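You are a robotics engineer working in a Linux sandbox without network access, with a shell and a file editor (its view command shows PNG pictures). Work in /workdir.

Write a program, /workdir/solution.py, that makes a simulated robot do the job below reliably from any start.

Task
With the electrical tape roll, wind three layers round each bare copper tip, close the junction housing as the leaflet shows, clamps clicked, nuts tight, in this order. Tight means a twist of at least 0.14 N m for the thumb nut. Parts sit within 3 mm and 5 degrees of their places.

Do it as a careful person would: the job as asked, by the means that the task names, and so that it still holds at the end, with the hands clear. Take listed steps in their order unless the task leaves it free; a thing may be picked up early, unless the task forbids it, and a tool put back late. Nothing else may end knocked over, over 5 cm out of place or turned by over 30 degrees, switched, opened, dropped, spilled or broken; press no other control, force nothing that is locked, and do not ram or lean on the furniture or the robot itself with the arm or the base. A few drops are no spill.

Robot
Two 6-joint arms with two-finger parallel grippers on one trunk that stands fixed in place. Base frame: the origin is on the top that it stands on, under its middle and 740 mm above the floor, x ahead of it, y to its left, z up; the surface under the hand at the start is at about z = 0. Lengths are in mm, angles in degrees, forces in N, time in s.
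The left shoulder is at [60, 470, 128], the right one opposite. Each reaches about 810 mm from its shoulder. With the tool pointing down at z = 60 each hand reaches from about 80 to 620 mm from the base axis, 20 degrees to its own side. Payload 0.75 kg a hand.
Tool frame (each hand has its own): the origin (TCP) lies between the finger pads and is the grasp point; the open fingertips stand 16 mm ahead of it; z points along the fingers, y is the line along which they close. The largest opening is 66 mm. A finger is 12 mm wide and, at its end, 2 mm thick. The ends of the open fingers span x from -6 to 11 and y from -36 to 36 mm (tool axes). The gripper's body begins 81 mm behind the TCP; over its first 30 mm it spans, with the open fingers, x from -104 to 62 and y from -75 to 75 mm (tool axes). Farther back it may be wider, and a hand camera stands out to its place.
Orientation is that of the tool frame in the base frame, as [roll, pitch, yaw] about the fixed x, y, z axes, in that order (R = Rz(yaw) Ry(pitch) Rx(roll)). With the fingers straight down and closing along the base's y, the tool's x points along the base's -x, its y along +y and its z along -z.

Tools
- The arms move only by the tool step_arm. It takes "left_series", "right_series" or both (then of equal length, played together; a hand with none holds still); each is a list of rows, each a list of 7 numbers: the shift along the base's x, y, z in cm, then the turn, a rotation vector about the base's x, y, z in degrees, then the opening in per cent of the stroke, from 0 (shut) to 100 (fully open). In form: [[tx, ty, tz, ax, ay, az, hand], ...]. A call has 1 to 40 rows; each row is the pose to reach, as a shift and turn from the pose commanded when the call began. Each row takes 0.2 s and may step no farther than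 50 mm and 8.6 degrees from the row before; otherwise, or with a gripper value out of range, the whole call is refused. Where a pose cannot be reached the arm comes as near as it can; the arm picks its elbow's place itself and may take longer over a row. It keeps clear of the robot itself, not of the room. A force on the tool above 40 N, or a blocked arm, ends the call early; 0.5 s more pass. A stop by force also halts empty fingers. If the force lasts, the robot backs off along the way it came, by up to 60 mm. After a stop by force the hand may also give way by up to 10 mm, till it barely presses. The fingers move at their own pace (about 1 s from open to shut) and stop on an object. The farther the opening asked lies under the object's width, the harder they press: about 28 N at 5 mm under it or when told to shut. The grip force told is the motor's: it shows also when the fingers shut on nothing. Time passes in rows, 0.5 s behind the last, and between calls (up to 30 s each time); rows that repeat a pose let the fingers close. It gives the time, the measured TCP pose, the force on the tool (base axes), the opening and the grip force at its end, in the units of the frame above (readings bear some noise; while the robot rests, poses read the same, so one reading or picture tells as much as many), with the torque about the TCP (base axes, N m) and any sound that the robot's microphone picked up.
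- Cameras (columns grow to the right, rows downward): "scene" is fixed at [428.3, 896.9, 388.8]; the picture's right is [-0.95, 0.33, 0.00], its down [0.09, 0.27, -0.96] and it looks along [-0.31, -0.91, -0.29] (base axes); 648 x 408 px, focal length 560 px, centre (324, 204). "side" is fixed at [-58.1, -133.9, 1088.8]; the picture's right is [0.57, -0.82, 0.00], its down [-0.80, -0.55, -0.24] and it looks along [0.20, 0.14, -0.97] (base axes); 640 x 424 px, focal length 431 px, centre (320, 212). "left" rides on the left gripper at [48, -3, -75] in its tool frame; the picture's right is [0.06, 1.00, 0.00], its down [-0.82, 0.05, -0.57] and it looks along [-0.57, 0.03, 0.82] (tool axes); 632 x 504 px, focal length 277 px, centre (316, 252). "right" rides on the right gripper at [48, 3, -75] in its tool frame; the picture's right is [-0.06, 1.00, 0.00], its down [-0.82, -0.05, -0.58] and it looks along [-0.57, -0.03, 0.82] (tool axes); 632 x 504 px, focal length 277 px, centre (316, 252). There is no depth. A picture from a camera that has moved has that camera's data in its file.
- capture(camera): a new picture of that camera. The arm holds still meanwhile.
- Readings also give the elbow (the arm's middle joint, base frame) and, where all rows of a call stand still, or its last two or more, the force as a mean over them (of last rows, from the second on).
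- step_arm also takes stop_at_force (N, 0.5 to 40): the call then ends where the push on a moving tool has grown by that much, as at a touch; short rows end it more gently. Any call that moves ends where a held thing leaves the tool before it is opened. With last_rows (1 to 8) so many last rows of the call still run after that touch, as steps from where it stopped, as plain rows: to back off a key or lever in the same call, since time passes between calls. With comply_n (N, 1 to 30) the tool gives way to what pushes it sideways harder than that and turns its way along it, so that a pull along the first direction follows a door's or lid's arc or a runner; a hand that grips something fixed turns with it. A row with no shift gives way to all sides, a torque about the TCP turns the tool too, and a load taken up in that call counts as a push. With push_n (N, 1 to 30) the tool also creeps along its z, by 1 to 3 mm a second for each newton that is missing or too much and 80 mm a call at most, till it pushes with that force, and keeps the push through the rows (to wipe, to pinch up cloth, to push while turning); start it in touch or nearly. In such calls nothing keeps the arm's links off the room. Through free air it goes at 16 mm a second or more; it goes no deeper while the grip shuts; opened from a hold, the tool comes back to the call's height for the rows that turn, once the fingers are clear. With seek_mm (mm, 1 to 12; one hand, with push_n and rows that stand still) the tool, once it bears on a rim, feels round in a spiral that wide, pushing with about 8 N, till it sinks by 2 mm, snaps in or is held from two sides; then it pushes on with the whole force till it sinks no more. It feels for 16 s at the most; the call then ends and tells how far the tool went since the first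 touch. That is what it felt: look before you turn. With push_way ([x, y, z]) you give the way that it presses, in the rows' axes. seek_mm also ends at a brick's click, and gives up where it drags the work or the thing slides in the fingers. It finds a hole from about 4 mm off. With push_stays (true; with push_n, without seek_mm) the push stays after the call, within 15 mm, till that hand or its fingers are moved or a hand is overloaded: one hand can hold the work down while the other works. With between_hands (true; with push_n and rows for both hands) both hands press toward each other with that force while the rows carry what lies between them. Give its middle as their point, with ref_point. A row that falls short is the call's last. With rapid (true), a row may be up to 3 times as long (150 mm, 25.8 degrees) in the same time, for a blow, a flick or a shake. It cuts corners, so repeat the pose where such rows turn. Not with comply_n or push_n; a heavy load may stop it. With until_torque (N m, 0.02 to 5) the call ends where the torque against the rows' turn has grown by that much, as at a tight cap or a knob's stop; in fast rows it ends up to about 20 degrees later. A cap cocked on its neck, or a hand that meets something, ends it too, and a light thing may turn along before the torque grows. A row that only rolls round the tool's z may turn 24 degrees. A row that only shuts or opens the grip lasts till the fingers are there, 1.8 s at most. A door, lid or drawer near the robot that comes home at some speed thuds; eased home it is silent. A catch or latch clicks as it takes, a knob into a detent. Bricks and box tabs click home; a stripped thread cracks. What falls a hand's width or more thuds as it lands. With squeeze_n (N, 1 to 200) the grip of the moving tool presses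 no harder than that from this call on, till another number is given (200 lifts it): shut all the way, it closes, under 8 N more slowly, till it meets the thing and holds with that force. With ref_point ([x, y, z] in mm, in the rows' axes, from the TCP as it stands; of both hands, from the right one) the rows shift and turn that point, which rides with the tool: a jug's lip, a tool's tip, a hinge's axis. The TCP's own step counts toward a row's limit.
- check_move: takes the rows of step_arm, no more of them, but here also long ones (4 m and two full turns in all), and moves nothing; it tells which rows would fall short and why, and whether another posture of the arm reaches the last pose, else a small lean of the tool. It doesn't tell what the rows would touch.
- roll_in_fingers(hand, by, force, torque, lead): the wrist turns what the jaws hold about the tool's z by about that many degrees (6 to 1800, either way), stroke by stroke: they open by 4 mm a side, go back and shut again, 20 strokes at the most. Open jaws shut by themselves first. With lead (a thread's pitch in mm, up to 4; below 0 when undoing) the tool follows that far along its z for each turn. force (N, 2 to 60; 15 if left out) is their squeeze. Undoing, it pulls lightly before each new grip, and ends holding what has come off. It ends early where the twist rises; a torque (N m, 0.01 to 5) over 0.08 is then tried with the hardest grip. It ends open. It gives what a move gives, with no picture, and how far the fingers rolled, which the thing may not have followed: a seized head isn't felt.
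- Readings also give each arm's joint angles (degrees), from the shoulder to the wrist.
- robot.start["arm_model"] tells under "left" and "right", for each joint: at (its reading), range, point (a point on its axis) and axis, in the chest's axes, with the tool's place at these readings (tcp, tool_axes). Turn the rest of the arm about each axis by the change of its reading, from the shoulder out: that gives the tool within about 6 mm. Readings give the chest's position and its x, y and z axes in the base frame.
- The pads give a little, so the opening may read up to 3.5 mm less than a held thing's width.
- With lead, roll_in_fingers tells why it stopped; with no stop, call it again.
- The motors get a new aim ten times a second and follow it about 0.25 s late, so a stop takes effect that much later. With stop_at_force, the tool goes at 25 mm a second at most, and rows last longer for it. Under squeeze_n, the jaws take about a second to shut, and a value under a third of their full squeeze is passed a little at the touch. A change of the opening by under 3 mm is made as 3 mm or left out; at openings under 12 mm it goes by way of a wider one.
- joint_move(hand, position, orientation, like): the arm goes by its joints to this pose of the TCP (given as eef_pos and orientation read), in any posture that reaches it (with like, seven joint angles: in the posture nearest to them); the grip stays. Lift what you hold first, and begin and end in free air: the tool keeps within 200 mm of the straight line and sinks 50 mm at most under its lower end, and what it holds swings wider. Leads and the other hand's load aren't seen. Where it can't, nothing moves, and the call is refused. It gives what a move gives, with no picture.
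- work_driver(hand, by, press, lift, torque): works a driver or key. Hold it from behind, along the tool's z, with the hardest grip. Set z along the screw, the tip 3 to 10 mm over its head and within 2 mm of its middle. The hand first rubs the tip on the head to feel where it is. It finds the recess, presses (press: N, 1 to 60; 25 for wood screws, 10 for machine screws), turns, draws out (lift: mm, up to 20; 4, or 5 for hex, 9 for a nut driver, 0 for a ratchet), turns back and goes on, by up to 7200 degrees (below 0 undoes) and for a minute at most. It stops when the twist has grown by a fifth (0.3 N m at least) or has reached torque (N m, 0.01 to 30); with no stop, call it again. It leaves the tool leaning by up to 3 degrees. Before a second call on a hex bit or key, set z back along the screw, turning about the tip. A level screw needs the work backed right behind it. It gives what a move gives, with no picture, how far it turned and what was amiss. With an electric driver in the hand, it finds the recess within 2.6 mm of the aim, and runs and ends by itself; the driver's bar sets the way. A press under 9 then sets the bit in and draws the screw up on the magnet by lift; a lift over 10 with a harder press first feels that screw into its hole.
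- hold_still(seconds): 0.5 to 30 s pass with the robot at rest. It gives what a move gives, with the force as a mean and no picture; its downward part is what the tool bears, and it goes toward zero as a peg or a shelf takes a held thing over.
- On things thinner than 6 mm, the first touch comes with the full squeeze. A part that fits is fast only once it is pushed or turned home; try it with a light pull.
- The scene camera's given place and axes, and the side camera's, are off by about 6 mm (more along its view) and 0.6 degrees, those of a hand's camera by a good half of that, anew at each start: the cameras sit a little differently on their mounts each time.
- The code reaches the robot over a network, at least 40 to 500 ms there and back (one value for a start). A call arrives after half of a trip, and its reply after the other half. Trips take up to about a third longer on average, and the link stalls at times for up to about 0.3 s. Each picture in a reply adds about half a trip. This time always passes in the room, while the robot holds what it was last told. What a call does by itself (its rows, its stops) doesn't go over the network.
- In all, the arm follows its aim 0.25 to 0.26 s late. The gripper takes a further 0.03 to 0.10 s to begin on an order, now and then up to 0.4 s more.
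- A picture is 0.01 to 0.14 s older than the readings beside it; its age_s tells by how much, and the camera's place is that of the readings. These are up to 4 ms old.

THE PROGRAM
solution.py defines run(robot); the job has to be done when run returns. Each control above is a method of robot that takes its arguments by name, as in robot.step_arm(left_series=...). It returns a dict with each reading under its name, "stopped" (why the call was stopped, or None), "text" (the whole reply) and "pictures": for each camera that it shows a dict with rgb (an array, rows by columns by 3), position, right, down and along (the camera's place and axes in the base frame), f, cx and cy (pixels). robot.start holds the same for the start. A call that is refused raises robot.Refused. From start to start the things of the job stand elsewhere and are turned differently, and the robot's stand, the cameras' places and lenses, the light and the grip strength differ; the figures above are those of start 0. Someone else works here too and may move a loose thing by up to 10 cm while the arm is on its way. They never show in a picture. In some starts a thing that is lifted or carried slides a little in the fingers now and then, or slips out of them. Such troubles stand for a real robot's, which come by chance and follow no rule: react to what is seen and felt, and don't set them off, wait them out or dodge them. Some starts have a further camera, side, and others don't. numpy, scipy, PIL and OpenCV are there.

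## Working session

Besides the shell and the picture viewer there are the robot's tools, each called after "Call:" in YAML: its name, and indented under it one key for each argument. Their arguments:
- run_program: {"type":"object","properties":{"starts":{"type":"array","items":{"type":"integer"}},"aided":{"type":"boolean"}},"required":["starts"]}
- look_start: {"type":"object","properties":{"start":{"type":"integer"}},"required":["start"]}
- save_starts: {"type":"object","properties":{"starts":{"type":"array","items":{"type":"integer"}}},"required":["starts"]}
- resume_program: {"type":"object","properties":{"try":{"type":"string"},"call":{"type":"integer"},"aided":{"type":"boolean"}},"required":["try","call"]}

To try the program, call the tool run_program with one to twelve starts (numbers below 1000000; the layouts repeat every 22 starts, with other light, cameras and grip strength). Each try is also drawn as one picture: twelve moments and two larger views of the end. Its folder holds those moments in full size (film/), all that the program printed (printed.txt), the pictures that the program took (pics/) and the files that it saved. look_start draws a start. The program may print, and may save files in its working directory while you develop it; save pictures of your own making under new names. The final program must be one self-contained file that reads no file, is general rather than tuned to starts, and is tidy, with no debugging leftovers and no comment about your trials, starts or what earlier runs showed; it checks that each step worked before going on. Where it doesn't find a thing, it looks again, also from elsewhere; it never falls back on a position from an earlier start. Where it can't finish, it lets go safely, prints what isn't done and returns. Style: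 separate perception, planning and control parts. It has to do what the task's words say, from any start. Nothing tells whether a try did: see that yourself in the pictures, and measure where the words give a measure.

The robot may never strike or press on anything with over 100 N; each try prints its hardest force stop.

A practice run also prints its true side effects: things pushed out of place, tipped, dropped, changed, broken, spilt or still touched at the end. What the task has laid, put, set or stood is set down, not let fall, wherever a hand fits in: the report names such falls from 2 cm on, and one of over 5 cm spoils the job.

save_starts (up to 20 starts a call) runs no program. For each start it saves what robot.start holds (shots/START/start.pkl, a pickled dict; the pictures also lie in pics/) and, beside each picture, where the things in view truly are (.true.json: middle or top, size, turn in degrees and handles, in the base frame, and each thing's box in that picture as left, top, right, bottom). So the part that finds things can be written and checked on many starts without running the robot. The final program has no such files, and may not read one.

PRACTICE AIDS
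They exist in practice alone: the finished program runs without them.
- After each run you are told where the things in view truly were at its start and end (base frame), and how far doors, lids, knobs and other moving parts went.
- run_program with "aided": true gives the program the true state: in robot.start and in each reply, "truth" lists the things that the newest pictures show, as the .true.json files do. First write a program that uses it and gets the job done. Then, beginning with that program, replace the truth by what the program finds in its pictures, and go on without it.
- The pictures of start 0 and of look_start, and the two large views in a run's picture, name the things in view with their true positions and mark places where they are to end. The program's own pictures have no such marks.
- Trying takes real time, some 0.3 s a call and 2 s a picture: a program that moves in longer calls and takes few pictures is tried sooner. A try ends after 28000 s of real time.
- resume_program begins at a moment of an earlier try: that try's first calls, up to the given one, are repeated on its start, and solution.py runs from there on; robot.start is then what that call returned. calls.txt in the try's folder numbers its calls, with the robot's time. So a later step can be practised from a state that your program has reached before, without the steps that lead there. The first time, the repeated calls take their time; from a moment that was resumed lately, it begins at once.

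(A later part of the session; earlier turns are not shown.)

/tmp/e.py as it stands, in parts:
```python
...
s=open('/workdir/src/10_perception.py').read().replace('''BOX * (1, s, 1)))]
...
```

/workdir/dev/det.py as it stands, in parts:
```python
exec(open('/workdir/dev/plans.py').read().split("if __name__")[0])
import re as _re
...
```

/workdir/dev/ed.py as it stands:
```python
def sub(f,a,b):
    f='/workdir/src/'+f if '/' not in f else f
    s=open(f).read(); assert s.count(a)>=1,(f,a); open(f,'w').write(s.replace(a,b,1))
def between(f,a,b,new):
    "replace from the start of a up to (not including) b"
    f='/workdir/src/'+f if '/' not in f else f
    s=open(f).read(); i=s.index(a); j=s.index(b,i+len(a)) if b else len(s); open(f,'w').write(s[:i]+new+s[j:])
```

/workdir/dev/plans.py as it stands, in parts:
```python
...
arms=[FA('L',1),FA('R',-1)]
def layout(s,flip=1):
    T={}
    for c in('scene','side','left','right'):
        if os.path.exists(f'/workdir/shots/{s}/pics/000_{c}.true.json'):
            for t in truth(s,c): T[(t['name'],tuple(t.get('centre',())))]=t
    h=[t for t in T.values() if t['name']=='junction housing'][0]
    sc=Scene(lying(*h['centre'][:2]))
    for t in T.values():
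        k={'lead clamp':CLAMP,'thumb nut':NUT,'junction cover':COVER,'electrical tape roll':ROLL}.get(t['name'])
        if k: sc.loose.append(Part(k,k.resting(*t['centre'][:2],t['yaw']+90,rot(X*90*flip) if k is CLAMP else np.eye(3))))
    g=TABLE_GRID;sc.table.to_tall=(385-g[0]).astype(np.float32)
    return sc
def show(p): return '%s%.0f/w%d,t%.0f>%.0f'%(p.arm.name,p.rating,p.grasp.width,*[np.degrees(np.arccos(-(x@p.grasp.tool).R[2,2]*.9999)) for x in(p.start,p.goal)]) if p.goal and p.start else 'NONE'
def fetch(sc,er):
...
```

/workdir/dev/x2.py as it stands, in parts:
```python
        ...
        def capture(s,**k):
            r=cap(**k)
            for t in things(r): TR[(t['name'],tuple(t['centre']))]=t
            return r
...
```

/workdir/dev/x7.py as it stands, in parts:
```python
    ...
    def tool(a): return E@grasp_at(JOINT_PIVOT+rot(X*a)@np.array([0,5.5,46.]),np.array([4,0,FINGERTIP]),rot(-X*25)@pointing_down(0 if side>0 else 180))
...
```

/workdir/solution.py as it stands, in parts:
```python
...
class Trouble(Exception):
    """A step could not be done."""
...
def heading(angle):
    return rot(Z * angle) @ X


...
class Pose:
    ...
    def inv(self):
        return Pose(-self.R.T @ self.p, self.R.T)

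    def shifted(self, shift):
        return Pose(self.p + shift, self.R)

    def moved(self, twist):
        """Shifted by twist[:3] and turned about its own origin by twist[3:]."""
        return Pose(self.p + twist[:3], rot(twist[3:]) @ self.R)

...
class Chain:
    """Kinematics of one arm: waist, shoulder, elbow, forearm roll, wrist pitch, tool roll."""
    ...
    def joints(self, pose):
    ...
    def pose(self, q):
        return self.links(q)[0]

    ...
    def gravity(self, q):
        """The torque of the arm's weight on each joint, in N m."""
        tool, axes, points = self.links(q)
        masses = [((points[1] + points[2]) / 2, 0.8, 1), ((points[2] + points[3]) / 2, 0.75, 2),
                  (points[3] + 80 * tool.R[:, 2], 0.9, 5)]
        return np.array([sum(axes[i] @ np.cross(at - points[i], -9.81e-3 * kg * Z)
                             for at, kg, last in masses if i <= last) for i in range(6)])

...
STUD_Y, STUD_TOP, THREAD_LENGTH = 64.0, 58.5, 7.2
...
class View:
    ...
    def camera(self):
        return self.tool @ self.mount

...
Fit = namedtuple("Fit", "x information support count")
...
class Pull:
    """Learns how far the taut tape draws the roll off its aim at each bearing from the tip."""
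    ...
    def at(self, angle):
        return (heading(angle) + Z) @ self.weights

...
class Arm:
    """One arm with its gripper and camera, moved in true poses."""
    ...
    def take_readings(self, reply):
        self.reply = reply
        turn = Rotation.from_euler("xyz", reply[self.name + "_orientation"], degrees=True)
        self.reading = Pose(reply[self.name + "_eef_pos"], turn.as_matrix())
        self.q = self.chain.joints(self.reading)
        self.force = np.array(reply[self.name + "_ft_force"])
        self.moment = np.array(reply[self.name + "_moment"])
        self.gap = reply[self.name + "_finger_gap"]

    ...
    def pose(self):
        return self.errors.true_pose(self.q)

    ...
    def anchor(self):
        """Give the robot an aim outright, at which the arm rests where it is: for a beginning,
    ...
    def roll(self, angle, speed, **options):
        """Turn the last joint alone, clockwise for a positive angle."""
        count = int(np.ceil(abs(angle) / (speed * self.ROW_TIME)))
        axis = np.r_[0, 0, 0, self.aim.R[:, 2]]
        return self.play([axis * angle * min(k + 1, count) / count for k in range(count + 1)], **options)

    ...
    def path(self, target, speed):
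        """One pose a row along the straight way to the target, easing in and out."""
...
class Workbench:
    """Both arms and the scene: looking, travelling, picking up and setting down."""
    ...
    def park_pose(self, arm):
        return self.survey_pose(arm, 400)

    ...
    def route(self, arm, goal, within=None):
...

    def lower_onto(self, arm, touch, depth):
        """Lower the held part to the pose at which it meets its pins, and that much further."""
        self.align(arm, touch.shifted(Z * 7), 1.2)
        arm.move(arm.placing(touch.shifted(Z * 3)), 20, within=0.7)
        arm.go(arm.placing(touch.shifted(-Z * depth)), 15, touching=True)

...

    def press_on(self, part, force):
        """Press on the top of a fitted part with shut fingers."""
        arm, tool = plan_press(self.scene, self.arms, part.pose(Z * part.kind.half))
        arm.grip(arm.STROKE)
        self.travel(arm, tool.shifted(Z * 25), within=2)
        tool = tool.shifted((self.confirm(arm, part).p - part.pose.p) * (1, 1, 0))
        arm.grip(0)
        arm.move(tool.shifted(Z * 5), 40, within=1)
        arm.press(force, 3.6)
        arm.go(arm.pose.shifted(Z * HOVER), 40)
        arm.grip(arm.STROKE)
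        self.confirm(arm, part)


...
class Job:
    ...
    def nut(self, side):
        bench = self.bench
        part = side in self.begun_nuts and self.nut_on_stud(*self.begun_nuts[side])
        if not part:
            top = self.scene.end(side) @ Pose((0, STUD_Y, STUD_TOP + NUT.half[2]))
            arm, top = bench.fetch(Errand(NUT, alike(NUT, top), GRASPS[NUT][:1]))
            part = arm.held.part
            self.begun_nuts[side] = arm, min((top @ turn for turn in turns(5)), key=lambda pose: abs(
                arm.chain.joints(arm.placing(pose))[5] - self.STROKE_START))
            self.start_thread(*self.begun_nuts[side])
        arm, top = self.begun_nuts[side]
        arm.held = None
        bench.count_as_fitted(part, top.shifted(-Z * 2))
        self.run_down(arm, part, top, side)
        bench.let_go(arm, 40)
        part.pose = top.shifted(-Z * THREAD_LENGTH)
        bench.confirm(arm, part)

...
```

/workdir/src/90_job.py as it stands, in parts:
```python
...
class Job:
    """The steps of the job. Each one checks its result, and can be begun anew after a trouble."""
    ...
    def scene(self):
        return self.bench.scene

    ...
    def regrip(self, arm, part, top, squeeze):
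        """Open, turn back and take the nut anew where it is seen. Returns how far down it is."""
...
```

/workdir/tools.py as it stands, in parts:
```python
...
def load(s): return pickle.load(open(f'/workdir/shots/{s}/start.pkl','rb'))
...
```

```bash
cd /workdir && cp dev/head.py dev/head_old.py && cat > build.sh <<'E'
#!/bin/bash
cd /workdir
if [ -z "$1" ]; then cat src/*.py > solution.py; else cat src/*.py dev/head.py "$@" > solution.py; fi
python -m py_compile solution.py
E
cat > dev/head.py <<'E'


# ---- development harness
import pickle, time, traceback, sys, resource
np.set_printoptions(suppress=True, linewidth=170, precision=1)
LOG=[];TRACE=[];B=[None];CALLS=[];JOB=[None];AIDED=[False]
def note(*a): TRACE.append(' '.join(str(x) for x in a))
def caller(skip=('look','play','send','follow','go','move','sight_housing','wrapped','route')):
    f=sys._getframe(2);o=[]
    while f and len(o)<2:
        if f.f_code.co_name not in skip: o.append(f.f_code.co_name)
        f=f.f_back
    return '<'.join(o)
_look=Arm.look
def look(self,tag=''):
    v=_look(self);H=B[0].scene.housing if B[0] and B[0].scene else Pose()
    v.entry=dict(hand=self.name,tag=tag or sys._getframe(1).f_code.co_name,by=caller(),rgb=cv2.imencode('.png',v.rgb)[1].tobytes(),f=v.f,cx=v.centre[0]+.5,cy=v.centre[1]+.5,tool=(v.tool.p,v.tool.R),mount=(v.mount.p,v.mount.R),table=np.median(self.table_colours,axis=0),gap=v.gap,q=self.q.copy(),parts=[],housing=None,H=(H.p,H.R))
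    LOG.append(v.entry);note('#%d'%(len(LOG)-1),self.name[0],v.entry['by'],self.pose.p,'t',self.reply['clock']);return v
Arm.look=look
_update=Arm.update
def update(self,v):
    v=_update(self,v)
    if hasattr(v,'entry'): v.entry.update(tool=(v.tool.p,v.tool.R),mount=(v.mount.p,v.mount.R))
    return v
Arm.update=update
_take=Arm.take_readings
def take(self,reply):
    _take(self,reply)
    known=('clock','left_','right_','left joints','right joints','chest','stops so far')
    extra=[l for l in reply['text'].split('\n') if l.strip() and not l.startswith(known)] if 'pictures' not in reply or not reply['pictures'] else []
    CALLS.append((self.name,reply['clock'],self.q.copy(),self.force,self.moment,self.gap))
    if extra: note('  >>',reply['clock'],self.name[0],' | '.join(extra)[:330])
Arm.take_readings=take
_play=Arm.play
def play(self,twists,**o):
    try: return _play(self,twists,**o)
    finally: note('  .',self.reply['clock'],self.name[0],caller(),len(twists),self.pose.p,'F',self.force,'g',self.gap,o or '')
Arm.play=play
_fp=fit_part
def fit_part(view,kind,guess,spread,on_table=True):
    p,f=_fp(view,kind,guess,spread,on_table)
    if sys._getframe(1).f_code.co_name!='detect_parts':
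        note('   fit',kind.name,'' if on_table else 'off',f.x,'%.2f'%f.support,f.count)
        c=view.camera.inv()@p;view.entry['parts'].append((kind.name,c.p,c.R,(guess.p,guess.R),spread,on_table))
    return p,f
_fh=fit_tool_to_housing
def fit_tool_to_housing(view,housing,spread,covered=False):
    f=_fh(view,housing,spread,covered);note('   housing',np.array2string(f.x,precision=2),'%.2f'%f.support,f.count)
    c=(view.tool.moved(f.x)@view.mount).inv()@housing;view.entry['housing']=(c.p,c.R,f.support,f.count,f.information,spread,covered);return f
_pc=plan_carry
def plan_carry(scene,arms,part,errand):
    t=time.time();p=_pc(scene,arms,part,errand)
    note('plan',part.kind.name,part.pose.p,'->',round(float(p.rating),1),p.arm.name,'direct' if p.direct else 'stop',p.goal and p.goal.p,p.grasp.width,p.start and (p.start@p.grasp.tool).R[:,2],p.goal and (p.goal@p.grasp.tool).R[:,2],'%.1fs'%(time.time()-t))
    return p
def traced(name,fmt=lambda r:r):
    f=globals()[name]
    def wrapped(*a,**k):
        r=f(*a,**k);note('   ',name,fmt(r));return r
    globals()[name]=wrapped
traced('bare_copper');traced('joint_angle')
_stock=Workbench.take_stock
def take_stock(self,views):
    _stock(self,views);note('STOCK H',self.scene.housing.p,round(self.scene.housing.yaw,1),[(p.kind.name,p.pose.p,p.pose.R[2].round()) for p in self.scene.loose])
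Workbench.take_stock=take_stock
_learn=Pull.learn
def learn(self,angle,shift):
    e=shift-self.at(angle);note('   pull %.0f'%angle,'radial %.1f z %.1f'%(e@heading(angle),e[2]),'of',shift);_learn(self,angle,shift)
Pull.learn=learn
def things(r):
    t=r['truth']; return t if isinstance(t,list) else t['things']
def thing(r,name): return [t for t in things(r) if name in t['name']]
def tr(name,cam='scene'):
    return AIDED[0] and [(t['centre'],t.get('tilt'),t.get('yaw')) for t in thing(B[0].arms[0].robot.capture(camera=cam),name)]
def say(a,tag): note(tag,a.pose.p,'F',a.force,'M',np.array2string(a.moment,precision=2),'gap',a.gap)
def clock(): return max(a.reply['clock'] for a in B[0].arms)
def dump():
    pickle.dump(LOG,open('log.pkl','wb'));open('trace.txt','w').write('\n'.join(TRACE));pickle.dump(CALLS,open('calls.pkl','wb'))
_steps=Job.steps
def steps(self):
    JOB[0]=self;B[0]=self.bench
    def wrap_step(k,name,step):
        def wrapped():
            note('STEP',name,clock(),time.strftime('%H:%M:%S'),resource.getrusage(0).ru_maxrss//1024,'MB')
            if k and not any(a.held for a in B[0].arms): checkpoint(str(k))
            try: step()
            except Exception as e: note('TROUBLE',name,repr(e),clock());raise
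            finally: open('trace.txt','w').write('\n'.join(TRACE))
        return wrapped
    return [(n,wrap_step(k,n,s)) for k,(n,s) in enumerate(_steps(self)) if k in WANT]
Job.steps=steps
WANT=range(99)
_run=run
def run(robot):
    AIDED[0]='truth' in robot.start
    try: _run(robot)
    except Exception: print(traceback.format_exc()[-900:])
    finally: dump()
class _P(pickle.Pickler):
    def persistent_id(self,o):
        if B[0] and o is B[0].arms[0].robot: return 'robot'
        if isinstance(o,(type,Kind)) :
            for k,v in globals().items():
                if v is o and (not isinstance(o,type) or o.__module__==__name__): return k
def checkpoint(name):
    for a in B[0].arms: a.reply={k:v for k,v in a.reply.items() if k!='pictures'}
    _P(open('cp_%s.pkl'%name,'wb')).dump(JOB[0].__dict__)
def restore(robot,path):
    class U(pickle.Unpickler):
        def persistent_load(self,k): return robot if k=='robot' else globals()[k]
    state=U(open(path,'rb')).load()
    for a in state['bench'].arms: a.take_readings(robot.start)
    return state
E
cat > dev/x8.py <<'E'
def twist(arm): return -arm.moment@arm.reading.R[:,2]
def nut_truth(arm,top):
    t=tr('nut',arm.name)
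    return t and min(t,key=lambda n:np.linalg.norm(np.subtract(n[0],top.p)))
def run_down(self,arm,part,top,side):
    for k in range(14):
        depth=self.regrip(arm,part,top,12 if side>0 else 200);q0=arm.q[5];t0=nut_truth(arm,top)
        stopped=arm.roll(self.STROKE,75,until_torque=0.06 if side>0 else 0.1)
        note('NUT stroke depth %.1f turned %.0f gap %.1f twist %.2f'%(depth,arm.q[5]-q0,arm.gap,twist(arm)),t0,nut_truth(arm,top),bool(stopped))
        if (stopped or arm.gap<17) and depth>THREAD_LENGTH-2.5: break
    else: raise Trouble("the nut does not come down")
    self.regrip(arm,part,top,200);q0=arm.q[5]
    for j in range(12):
        arm.roll(3,15);note('NUT step %.1f lead %.2f twist %.2f gap %.1f grip %s'%(arm.q[5]-q0,arm.chain.joints(arm.aim)[5]-arm.q[5],twist(arm),arm.gap,arm.reply[arm.name+'_grip_force']),arm.pose.p,nut_truth(arm,top))
        if arm.gap<17 or twist(arm)>0.6: break
    for T in(0.15,0.2,0.25):
        self.regrip(arm,part,top,200);q0=arm.q[5]
        st=arm.roll(30,10,until_torque=T)
        note('NUT test',T,'turned %.1f gap %.1f'%(arm.q[5]-q0,arm.gap),bool(st),nut_truth(arm,top))
Job.run_down=run_down
E
./build.sh dev/x8.py && python -m pyflakes solution.py 2>/dev/null | head; (nohup sh -c 'while true; do echo $(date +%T) $(free -m | sed -n 2p) $(uptime | sed "s/.*average//"); sleep 60; done' > /tmp/mon.txt 2>&1 &) ; sed -n 1,75p src/90_job.py | head -n 5
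```

```text
# ======================================================================================
# The job
# ======================================================================================
```

```bash
cd /workdir && cat > dev/fake.py <<'E'
"dry run of solution.py against a kinematic stand-in; catches plain errors only"
import sys,os,inspect;sys.path.insert(0,'/workdir')
from tools import load,truth
import numpy as np
S=int(sys.argv[1]);FAIL=set(sys.argv[2:]);os.makedirs('/tmp/fk',exist_ok=True);os.chdir('/tmp/fk')
exec(compile(open('/workdir/solution.py').read(),'solution.py','exec'))
src=open('/workdir/dev/plans.py').read();exec(src[src.index('def layout'):src.index('def show')])
class R:
    class Refused(Exception): pass
    def __init__(s):
        s.start=load(S);s.start.pop('truth',None);s.r={k:v for k,v in s.start.items() if k!='pictures'};s.aim={};s.n=0;s.turned=0
    def put(s,h):
        ch=Chain(1 if h=='left' else -1);q=ch.joints(s.aim[h]);p=ch.pose(q+Arm.SAG*ch.gravity(q))
        if stack('start_thread') and not stack('lower_onto') and not stack('travel') and 'thread' not in FAIL: p.p[2]=min(p.p[2],78)
        s.r[h+'_eef_pos']=p.p;s.r[h+'_orientation']=Rotation.from_matrix(p.R).as_euler('xyz',degrees=True)
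    def out(s,text='',stopped=None): s.n+=1;return dict(s.r,text=text,stopped=stopped,pictures={})
    def joint_move(s,hand,position,orientation,like):
        s.aim[hand]=Pose(position,Rotation.from_euler('xyz',orientation,degrees=True).as_matrix());s.put(hand);return s.out()
    def capture(s,camera): return dict(pictures=s.start['pictures'])
    def step_arm(s,**o):
        h='left' if 'left_series' in o else 'right';rows=np.array(o[h+'_series']);assert 1<=len(rows)<=40
        d=np.diff(np.vstack([np.zeros(7),rows]),axis=0)
        assert np.linalg.norm(d[:,:3],axis=1).max()<=5,d
        assert np.linalg.norm(d[:,3:6],axis=1).max()<=(24 if stack('roll') else 8.6),d
        s.aim[h]=s.aim[h].moved(rows[-1,:6]*(10,10,10,1,1,1));s.put(h);s.r['clock']+=.2*len(rows)+.6
        g=rows[-1,6]*.661;k=h+'_finger_gap'
        if g<1:
            f=stack('pick')
            g=f.f_locals['grasp'].width-1.5 if f else 20 if stack('regrip') else s.r[k] if s.r[k]<50 and not stack('bend') and not stack('press_on') else 0
        for w in list(FAIL):
            if w!='thread' and stack(w) and 10<g<50 and not stack('grip') and rows[-1,6]<1: FAIL.discard(w);g=0
        s.r[k]=g
        return s.out('heard: snap' if o.get('push_n')==30 else '', 'torque' if 'until_torque' in o else None)
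def stack(n):
    f=sys._getframe()
    while f:
        if f.f_code.co_name==n: return f
        f=f.f_back
def gb(s):
    for a in s.arms: a.anchor();s.route(a,s.park_pose(a))
    s.scene=layout(S)
Workbench.get_bearings=gb
Workbench.take_stock=lambda s,v:None
Arm.sight_housing=lambda *a:True
def fit_part(view,kind,guess,spread,on_table=True):
    return guess.shifted(-Z*bool(stack('regrip'))),Fit(np.zeros(6),None,.9,100)
outline_contrast=lambda*a:1
bare_copper=lambda*a:np.zeros(3)
joint_angle=lambda*a:90
r=R();run(r);print('calls',r.n,'clock',r.r['clock'])
E
time python dev/fake.py 4; grep -c . /tmp/fk/trace.txt; grep "STEP\|TROUBLE" /tmp/fk/trace.txt
```

```text
[  0.1   0.5  -0.5   1.6   2.4  -6.8   0. ]
 [  0.1   0.5  -0.4   1.4   2.8  -6.6   0. ]
 [  0.1   0.5  -0.4   1.4   2.9  -6.6   0. ]
 [  0.1   0.4  -0.4   1.1   3.2  -6.3   0. ]
 [  0.1   0.4  -0.4   1.1   3.4  -6.3   0. ]
 [  0.1   0.4  -0.4   0.7   3.6  -5.8   0. ]
 [  0.1   0.4  -0.4   0.7   3.7  -5.8   0. ]
 [  0.1   0.4  -0.4   0.3   3.8  -5.3   0. ]
 [  0.1   0.4  -0.4   0.2   4.   -5.2   0. ]
 [  0.1   0.3  -0.3  -0.1   3.9  -4.6   0. ]
 [  0.1   0.3  -0.3 -66.8 -85.4 337.7   0. ]
 [  0.1   0.3  -0.3   2.   -1.3  -4.8   0. ]
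 [  0.1   0.3  -0.3   2.   -1.1  -4.8   0. ]
 [  0.1   0.3  -0.3   1.8  -0.9  -4.    0. ]
 [  0.1   0.3  -0.3   1.7  -0.9  -4.    0. ]
 [  0.1   0.4  -0.4   2.8  -1.3  -6.4   0. ]
 [  0.1   0.3  -0.3   2.1  -0.8  -4.7   0. ]
 [  0.1   0.2  -0.2   1.3  -0.5  -2.8   0. ]
 [  0.    0.1  -0.1   0.4  -0.2  -0.9   0. ]
 [  0.    0.    0.   -0.    0.   -0.    0. ]]

calls 206 clock 355.80000000000007
401
STEP finding the housing and the parts 0.0 01:11:53 99 MB
STEP taping the left tip 8.8 01:11:53 99 MB
STEP taping the right tip 109.80000000000014 01:11:55 138 MB
STEP putting the roll back 186.2000000000004 01:11:55 145 MB
STEP bending the left joint 209.40000000000038 01:11:55 145 MB
STEP bending the right joint 242.40000000000038 01:11:56 145 MB
STEP the left clamp 271.2000000000004 01:11:56 145 MB
STEP the right clamp 351.2000000000001 01:12:11 145 MB
TROUBLE the right clamp AssertionError(array([[ -0. ,   0.1,  -0.1,   0.2,  -0. ,  -0.9,  81.7],
real	0m25.629s
user	0m25.477s
sys	0m0.246s
```

```bash
cd /workdir && python - <<'E'
exec(open('dev/ed.py').read())
sub('dev/fake.py',"assert np.linalg.norm(d[:,3:6],axis=1).max()<=(24 if stack('roll') else 8.6),d","Rr=Rotation.from_rotvec(np.vstack([np.zeros(3),rows[:,3:6]]),degrees=True);assert np.degrees((Rr[1:]*Rr[:-1].inv()).magnitude()).max()<=(24 if stack('roll') else 8.6),d[:3]")
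E
(time python dev/fake.py 4; grep "STEP\|TROUBLE" /tmp/fk/trace.txt | tail -n 5; grep NUT /tmp/fk/trace.txt | head -n 8; time python dev/fake.py 5 wind slip_on set_down start_thread; grep "STEP\|TROUBLE" /tmp/fk/trace.txt) 2>&1 | grep -v "^$\|^user\|^sys" | cut -c1-200
```

```text
All steps are done.
calls 417 clock 786.0000000000006
real	0m38.352s
STEP the left clamp 271.2000000000004 01:12:36 145 MB
STEP the right clamp 351.2000000000001 01:12:51 145 MB
STEP the cover 454.0000000000001 01:13:00 145 MB
STEP the left nut 493.6 01:13:01 146 MB
STEP the right nut 615.2000000000002 01:13:05 151 MB
NUT stroke depth 3.0 turned 300 gap 20.0 twist -0.00 False False True
NUT stroke depth 4.0 turned 300 gap 20.0 twist 0.00 False False True
NUT stroke depth 5.0 turned 300 gap 20.0 twist 0.00 False False True
NUT step 3.0 lead -0.00 twist 0.00 gap 20.0 grip 0.1 [178.8  12.6  71.1] False
NUT step 6.0 lead -0.00 twist 0.00 gap 20.0 grip 0.1 [178.8  12.6  71.1] False
NUT step 9.0 lead -0.00 twist 0.00 gap 20.0 grip 0.1 [178.8  12.6  71.1] False
NUT step 12.0 lead -0.00 twist 0.00 gap 20.0 grip 0.1 [178.8  12.6  71.1] False
NUT step 15.0 lead -0.00 twist 0.00 gap 20.0 grip 0.1 [178.8  12.6  71.1] False
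Trouble with taping the left tip: the tape roll has left the fingers
Trouble with putting the roll back: the tape roll has left the fingers
Trouble with the left clamp: the lead clamp has left the fingers
Trouble with the left nut: the thumb nut has left the fingers
All steps are done.
calls 507 clock 935.2000000000015
real	0m55.439s
STEP finding the housing and the parts 0.0 01:13:11 99 MB
STEP taping the left tip 8.4 01:13:11 99 MB
TROUBLE taping the left tip Trouble('the tape roll has left the fingers') 43.2
STEP taping the left tip 81.19999999999997 01:13:13 255 MB
STEP taping the right tip 175.40000000000026 01:13:14 255 MB
STEP putting the roll back 251.8000000000005 01:13:15 255 MB
TROUBLE putting the roll back Trouble('the tape roll has left the fingers') 257.6000000000005
STEP putting the roll back 296.0000000000006 01:13:16 273 MB
STEP bending the left joint 296.0000000000006 01:13:16 273 MB
STEP bending the right joint 323.8000000000007 01:13:16 273 MB
STEP the left clamp 351.2000000000007 01:13:16 273 MB
TROUBLE the left clamp Trouble('the lead clamp has left the fingers') 435.60000000000053
STEP the left clamp 475.0000000000007 01:13:43 289 MB
STEP the right clamp 523.4000000000005 01:13:49 289 MB
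STEP the cover 622.0000000000009 01:13:55 289 MB
STEP the left nut 661.2000000000012 01:13:56 289 MB
TROUBLE the left nut Trouble('the thumb nut has left the fingers') 679.0000000000011
STEP the left nut 716.400000000001 01:14:01 304 MB
STEP the right nut 806.8000000000013 01:14:02 304 MB
```

Call:
run_program:
  starts: [26,27,30,33,36,39]
  aided: true

```text
start 26: the program ran to its end; ended at 1118 s after 780 calls; force stops 0; side effects: none; picture: runs/014_start26/film.png
truly, at the start (base frame, mm): electrical tape roll middle [198.0, -370.0, 9.0], turned -8.0 degrees; junction housing middle [180.0, -50.0, 29.0], turned -90.0 degrees; junction cover middle [246.0, 276.0, 10.0], turned -73.0 degrees; lead clamp middle [74.0, 219.0, 8.0], turned -128.0 degrees; thumb nut middle [35.0, -238.0, 8.0], turned 66.0 degrees; lead clamp middle [17.0, 338.0, 8.0], turned -176.0 degrees; thumb nut middle [85.0, -26.0, 8.0], turned -36.0 degrees; blue twisted joint middle [194.0, -95.0, 62.0], turned to 0.0 degrees (shut 0.0, open 90.0); leaflet middle [512.0, 48.0, 133.0], turned -91.0 degrees; jointed plug lead middle [310.0, 231.0, 5.0]; red twisted joint middle [166.0, -5.0, 62.0], turned to 0.0 degrees (shut 0.0, open 90.0); taping card middle [495.0, -371.0, 133.0], turned -93.0 degrees; dead lead plug middle [361.0, 440.0, 8.0], turned -175.0 degrees
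truly, at the end (base frame, mm): electrical tape roll middle [201.0, -367.0, 9.0], turned -4.0 degrees; junction housing middle [180.0, -50.0, 29.0], turned -90.0 degrees; junction cover middle [246.0, 276.0, 10.0], turned -73.0 degrees; lead clamp middle [180.0, 62.0, 22.0], turned 90.0 degrees; thumb nut middle [35.0, -238.0, 8.0], turned 66.0 degrees; lead clamp middle [17.0, 338.0, 8.0], turned -176.0 degrees; thumb nut middle [85.0, -26.0, 8.0], turned -36.0 degrees; dead lead plug middle [361.0, 440.0, 8.0], turned -175.0 degrees; jointed plug lead middle [310.0, 231.0, 5.0]; taping card middle [495.0, -371.0, 133.0], turned -93.0 degrees; blue twisted joint middle [194.0, -57.0, 24.0], turned to 90.0 degrees (shut 0.0, open 90.0); red twisted joint middle [166.0, -43.0, 24.0], turned to 90.0 degrees (shut 0.0, open 90.0)
truly, parts that move: blue twisted joint turns from 0 (shut) to 90 (open) degrees: 0 at the start, 0 to 90 on the way, 90 at the end; red twisted joint turns from 0 (shut) to 90 (open) degrees: 0 at the start, 0 to 90 on the way, 90 at the end
Trouble with taping the left tip: the tape does not cover the copper
Trouble with the right clamp: the left hand was held up: hand out of reach, approached as far as the arm can: row 3 (row 3: the arm would meet the robot's body; short by 6.0 mm and 1.0 degrees)
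Trouble with the right clamp: the left hand was held up: hand out of reach, approached as far as the arm can: row 3 (row 3: the arm would meet the robot's body; short by 11.0 mm and 1.0 degrees)
Trouble with the right clamp: the left hand was held up: hand out of reach, approached as far as the arm can: row 2 (row 2: the arm would meet the robot's body; short by 6.0 mm and 1.0 degrees)
Trouble with the right clamp: the left hand was held up: hand out of reach, approached as far as the arm can: row 3 (row 3: the arm would meet the robot's body; short by 9.0 mm and 1.0 degrees)
Not done: the right clamp, the cover, the left nut, the right nut

start 27: the program ran to its end; ended at 229 s after 163 calls; force stops 0; side effects: none; picture: runs/014_start27/film.png
truly, at the start (base frame, mm): electrical tape roll middle [287.0, -429.0, 9.0], turned -38.0 degrees; junction housing middle [180.0, -100.0, 29.0], turned -90.0 degrees; junction cover middle [262.0, 208.0, 10.0], turned -83.0 degrees; lead clamp middle [99.0, 106.0, 8.0], turned -89.0 degrees; thumb nut middle [81.0, -343.0, 8.0], turned 135.0 degrees; lead clamp middle [94.0, 184.0, 8.0], turned -146.0 degrees; thumb nut middle [29.0, -234.0, 8.0], turned 112.0 degrees; taping card middle [520.0, -406.0, 133.0], turned -89.0 degrees; dead lead plug middle [361.0, 390.0, 8.0], turned -175.0 degrees; jointed plug lead middle [311.0, 181.0, 5.0]; blue twisted joint middle [194.0, -145.0, 62.0], turned to 0.0 degrees (shut 0.0, open 90.0)
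truly, at the end (base frame, mm): electrical tape roll middle [287.0, -429.0, 9.0], turned -38.0 degrees; junction housing middle [180.0, -100.0, 29.0], turned -90.0 degrees; junction cover middle [262.0, 208.0, 10.0], turned -83.0 degrees; lead clamp middle [99.0, 106.0, 8.0], turned -89.0 degrees; thumb nut middle [81.0, -343.0, 8.0], turned 135.0 degrees; lead clamp middle [94.0, 184.0, 8.0], turned -146.0 degrees; thumb nut middle [29.0, -234.0, 8.0], turned 112.0 degrees; dead lead plug middle [361.0, 390.0, 8.0], turned -175.0 degrees; blue twisted joint middle [194.0, -145.0, 62.0], turned to 0.0 degrees (shut 0.0, open 90.0); jointed plug lead middle [311.0, 181.0, 5.0]; red twisted joint middle [166.0, -55.0, 62.0], turned to 0.0 degrees (shut 0.0, open 90.0); taping card middle [520.0, -406.0, 133.0], turned -89.0 degrees
truly, parts that move: blue twisted joint turns from 0 (shut) to 90 (open) degrees: 0 at the start, 0 to 0 on the way, 0 at the end; red twisted joint turns from 0 (shut) to 90 (open) degrees: 0 at the start, 0 to 0 on the way, 0 at the end
Trouble with finding the housing and the parts: the left arm does not reach [252. -66. 170.]
Trouble with finding the housing and the parts: the left arm does not reach [252. -66. 170.]
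Trouble with finding the housing and the parts: the left arm does not reach [252. -66. 170.]
Trouble with finding the housing and the parts: the left arm does not reach [252. -66. 170.]
Not done: finding the housing and the parts, taping the left tip, taping the right tip, putting the roll back, bending the left joint, bending the right joint, the left clamp, the right clamp, the cover, the left nut, the right nut

start 30: the program ran to its end; ended at 1450 s after 903 calls; force stops 1, the hardest at 46 N; side effects: none; picture: runs/014_start30/film.png
truly, at the start (base frame, mm): electrical tape roll middle [17.0, -235.0, 9.0], turned 29.0 degrees; junction housing middle [180.0, -100.0, 29.0], turned -90.0 degrees; junction cover middle [218.0, 195.0, 10.0], turned -110.0 degrees; lead clamp middle [26.0, 121.0, 8.0], turned -90.0 degrees; thumb nut middle [19.0, -161.0, 8.0], turned 149.0 degrees; lead clamp middle [78.0, 224.0, 8.0], turned -132.0 degrees; thumb nut middle [234.0, -395.0, 8.0], turned -42.0 degrees; dead lead plug middle [361.0, 390.0, 8.0], turned -175.0 degrees; taping card middle [538.0, -334.0, 133.0], turned -90.0 degrees; blue twisted joint middle [194.0, -145.0, 62.0], turned to 0.0 degrees (shut 0.0, open 90.0); jointed plug lead middle [310.0, 181.0, 5.0]; leaflet middle [520.0, 84.0, 133.0], turned -89.0 degrees
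truly, at the end (base frame, mm): electrical tape roll middle [20.0, -236.0, 9.0], turned 24.0 degrees; junction housing middle [180.0, -100.0, 29.0], turned -90.0 degrees; junction cover middle [180.0, -100.0, 58.0], turned -90.0 degrees; lead clamp middle [180.0, -212.0, 22.0], turned -90.0 degrees; thumb nut middle [180.0, -164.0, 60.0], turned -51.0 degrees; lead clamp middle [180.0, 12.0, 22.0], turned 90.0 degrees; thumb nut middle [180.0, -36.0, 60.0], turned -169.0 degrees; dead lead plug middle [361.0, 390.0, 8.0], turned -175.0 degrees; jointed plug lead middle [310.0, 181.0, 5.0]; blue twisted joint middle [194.0, -107.0, 24.0], turned to 90.0 degrees (shut 0.0, open 90.0); taping card middle [538.0, -334.0, 133.0], turned -90.0 degrees; red twisted joint middle [166.0, -93.0, 24.0], turned to 90.0 degrees (shut 0.0, open 90.0)
truly, parts that move: blue twisted joint turns from 0 (shut) to 90 (open) degrees: 0 at the start, 0 to 90 on the way, 90 at the end; red twisted joint turns from 0 (shut) to 90 (open) degrees: 0 at the start, 0 to 90 on the way, 90 at the end
All steps are done.

start 33: the program ran to its end; ended at 2660 s after 1962 calls; force stops 0; side effects: none; picture: runs/014_start33/film.png
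truly, at the start (base frame, mm): electrical tape roll middle [25.0, -205.0, 9.0], turned -58.0 degrees; junction housing middle [180.0, 0.0, 29.0], turned -90.0 degrees; junction cover middle [221.0, 321.0, 10.0], turned -74.0 degrees; lead clamp middle [308.0, -12.0, 8.0], turned 10.0 degrees; thumb nut middle [86.0, -90.0, 8.0], turned 133.0 degrees; lead clamp middle [37.0, 223.0, 8.0], turned 88.0 degrees; thumb nut middle [154.0, -302.0, 8.0], turned -160.0 degrees; leaflet middle [507.0, 174.0, 133.0], turned -91.0 degrees; blue twisted joint middle [194.0, -45.0, 62.0], turned to 0.0 degrees (shut 0.0, open 90.0); red twisted joint middle [166.0, 45.0, 62.0], turned to 0.0 degrees (shut 0.0, open 90.0); taping card middle [500.0, -274.0, 133.0], turned -93.0 degrees; jointed plug lead middle [311.0, 281.0, 5.0]; dead lead plug middle [361.0, 490.0, 8.0], turned -175.0 degrees
truly, at the end (base frame, mm): electrical tape roll middle [25.0, -204.0, 9.0], turned 28.0 degrees; junction housing middle [180.0, 0.0, 29.0], turned -90.0 degrees; junction cover middle [180.0, 0.0, 58.0], turned -90.0 degrees; lead clamp middle [180.0, 112.0, 22.0], turned 90.0 degrees; thumb nut middle [180.0, -64.0, 60.0], turned -1.0 degrees; lead clamp middle [180.0, -112.0, 22.0], turned 89.0 degrees; thumb nut middle [180.0, 64.0, 60.0], turned 19.0 degrees; jointed plug lead middle [311.0, 281.0, 5.0]; dead lead plug middle [361.0, 490.0, 8.0], turned -175.0 degrees; taping card middle [500.0, -274.0, 133.0], turned -93.0 degrees; leaflet middle [507.0, 174.0, 133.0], turned -91.0 degrees
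truly, parts that move: blue twisted joint turns from 0 (shut) to 90 (open) degrees: 0 at the start, 0 to 90 on the way, 90 at the end; red twisted joint turns from 0 (shut) to 90 (open) degrees: 0 at the start, 0 to 90 on the way, 90 at the end
Trouble with taping the left tip: the tape does not cover the copper
Trouble with taping the right tip: the tape does not cover the copper
Trouble with taping the right tip: the tape does not cover the copper
Trouble with the left nut: the right arm does not reach [182.  68.  87.]
Trouble with the left nut: the right arm does not reach [181.  67.  87.]
Trouble with the left nut: the thumb nut has left the fingers
All steps are done.

start 36: the program ran to its end; ended at 269 s after 193 calls; force stops 0; side effects: none; picture: runs/014_start36/film.png
truly, at the start (base frame, mm): electrical tape roll middle [49.0, -289.0, 9.0], turned -30.0 degrees; junction housing middle [180.0, 0.0, 29.0], turned -90.0 degrees; junction cover middle [56.0, 210.0, 10.0], turned -173.0 degrees; lead clamp middle [278.0, -56.0, 8.0], turned -16.0 degrees; thumb nut middle [198.0, -353.0, 8.0], turned -50.0 degrees; lead clamp middle [48.0, 328.0, 8.0], turned 35.0 degrees; thumb nut middle [272.0, -298.0, 8.0], turned -119.0 degrees; dead lead plug middle [361.0, 490.0, 8.0], turned -175.0 degrees; taping card middle [503.0, -280.0, 133.0], turned -104.0 degrees; jointed plug lead middle [311.0, 281.0, 5.0]; leaflet middle [492.0, 147.0, 133.0], turned -89.0 degrees
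truly, at the end (base frame, mm): electrical tape roll middle [49.0, -289.0, 9.0], turned -30.0 degrees; junction housing middle [180.0, 0.0, 29.0], turned -90.0 degrees; junction cover middle [56.0, 210.0, 10.0], turned -173.0 degrees; lead clamp middle [278.0, -56.0, 8.0], turned -16.0 degrees; thumb nut middle [198.0, -353.0, 8.0], turned -50.0 degrees; lead clamp middle [48.0, 328.0, 8.0], turned 35.0 degrees; thumb nut middle [272.0, -298.0, 8.0], turned -119.0 degrees; jointed plug lead middle [311.0, 281.0, 5.0]; dead lead plug middle [361.0, 490.0, 8.0], turned -175.0 degrees; taping card middle [503.0, -280.0, 133.0], turned -104.0 degrees; blue twisted joint middle [194.0, -45.0, 62.0], turned to 0.0 degrees (shut 0.0, open 90.0); red twisted joint middle [166.0, 45.0, 62.0], turned to 0.0 degrees (shut 0.0, open 90.0); leaflet middle [492.0, 147.0, 133.0], turned -89.0 degrees
truly, parts that move: red twisted joint turns from 0 (shut) to 90 (open) degrees: 0 at the start, 0 to 0 on the way, 0 at the end; blue twisted joint turns from 0 (shut) to 90 (open) degrees: 0 at the start, 0 to 0 on the way, 0 at the end
Trouble with taping the left tip: the right hand was held up: hand out of reach, approached as far as the arm can: row 3 (row 3: the arm would meet the robot's body; short by 5.0 mm and 0.0 degrees)
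Trouble with taping the left tip: the right hand was held up: hand out of reach, approached as far as the arm can: row 2 (row 2: the arm would meet the robot's body; short by 5.0 mm and 0.0 degrees)
Trouble with taping the left tip: the right hand was held up: hand out of reach, approached as far as the arm can: row 3 (row 3: the arm would meet the robot's body; short by 4.0 mm and 0.0 degrees)
Trouble with taping the left tip: the right hand was held up: hand out of reach, approached as far as the arm can: row 3 (row 3: the arm would meet the robot's body; short by 5.0 mm and 0.0 degrees)
Not done: taping the left tip, taping the right tip, putting the roll back, bending the left joint, bending the right joint, the left clamp, the right clamp, the cover, the left nut, the right nut

start 39: the program ran to its end; ended at 1417 s after 795 calls; force stops 0; side effects: none; picture: runs/014_start39/film.png
truly, at the start (base frame, mm): electrical tape roll middle [23.0, -237.0, 9.0], turned -134.0 degrees; junction housing middle [180.0, 0.0, 29.0], turned -90.0 degrees; junction cover middle [185.0, 294.0, 10.0], turned -109.0 degrees; lead clamp middle [26.0, 146.0, 8.0], turned -40.0 degrees; thumb nut middle [74.0, 92.0, 8.0], turned -26.0 degrees; lead clamp middle [62.0, 221.0, 8.0], turned -16.0 degrees; thumb nut middle [173.0, -329.0, 8.0], turned 40.0 degrees; blue twisted joint middle [194.0, -45.0, 62.0], turned to 0.0 degrees (shut 0.0, open 90.0); red twisted joint middle [166.0, 45.0, 62.0], turned to 0.0 degrees (shut 0.0, open 90.0); jointed plug lead middle [311.0, 281.0, 5.0]; leaflet middle [525.0, 123.0, 133.0], turned -87.0 degrees; taping card middle [495.0, -253.0, 133.0], turned -94.0 degrees; dead lead plug middle [361.0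, 490.0, 8.0], turned -175.0 degrees
truly, at the end (base frame, mm): electrical tape roll middle [25.0, -236.0, 9.0], turned -135.0 degrees; junction housing middle [180.0, 0.0, 29.0], turned -90.0 degrees; junction cover middle [179.0, -1.0, 58.0], turned -90.0 degrees; lead clamp middle [180.0, -112.0, 22.0], turned -90.0 degrees; thumb nut middle [180.0, -64.0, 60.0], turned 49.0 degrees; lead clamp middle [180.0, 112.0, 22.0], turned 90.0 degrees; thumb nut middle [180.0, 64.0, 60.0], turned 175.0 degrees; jointed plug lead middle [311.0, 281.0, 5.0]; dead lead plug middle [361.0, 490.0, 8.0], turned -175.0 degrees; taping card middle [495.0, -253.0, 133.0], turned -94.0 degrees; blue twisted joint middle [194.0, -7.0, 24.0], turned to 90.0 degrees (shut 0.0, open 90.0)
truly, parts that move: blue twisted joint turns from 0 (shut) to 90 (open) degrees: 0 at the start, 0 to 90 on the way, 90 at the end; red twisted joint turns from 0 (shut) to 90 (open) degrees: 0 at the start, 0 to 90 on the way, 90 at the end
All steps are done.
```

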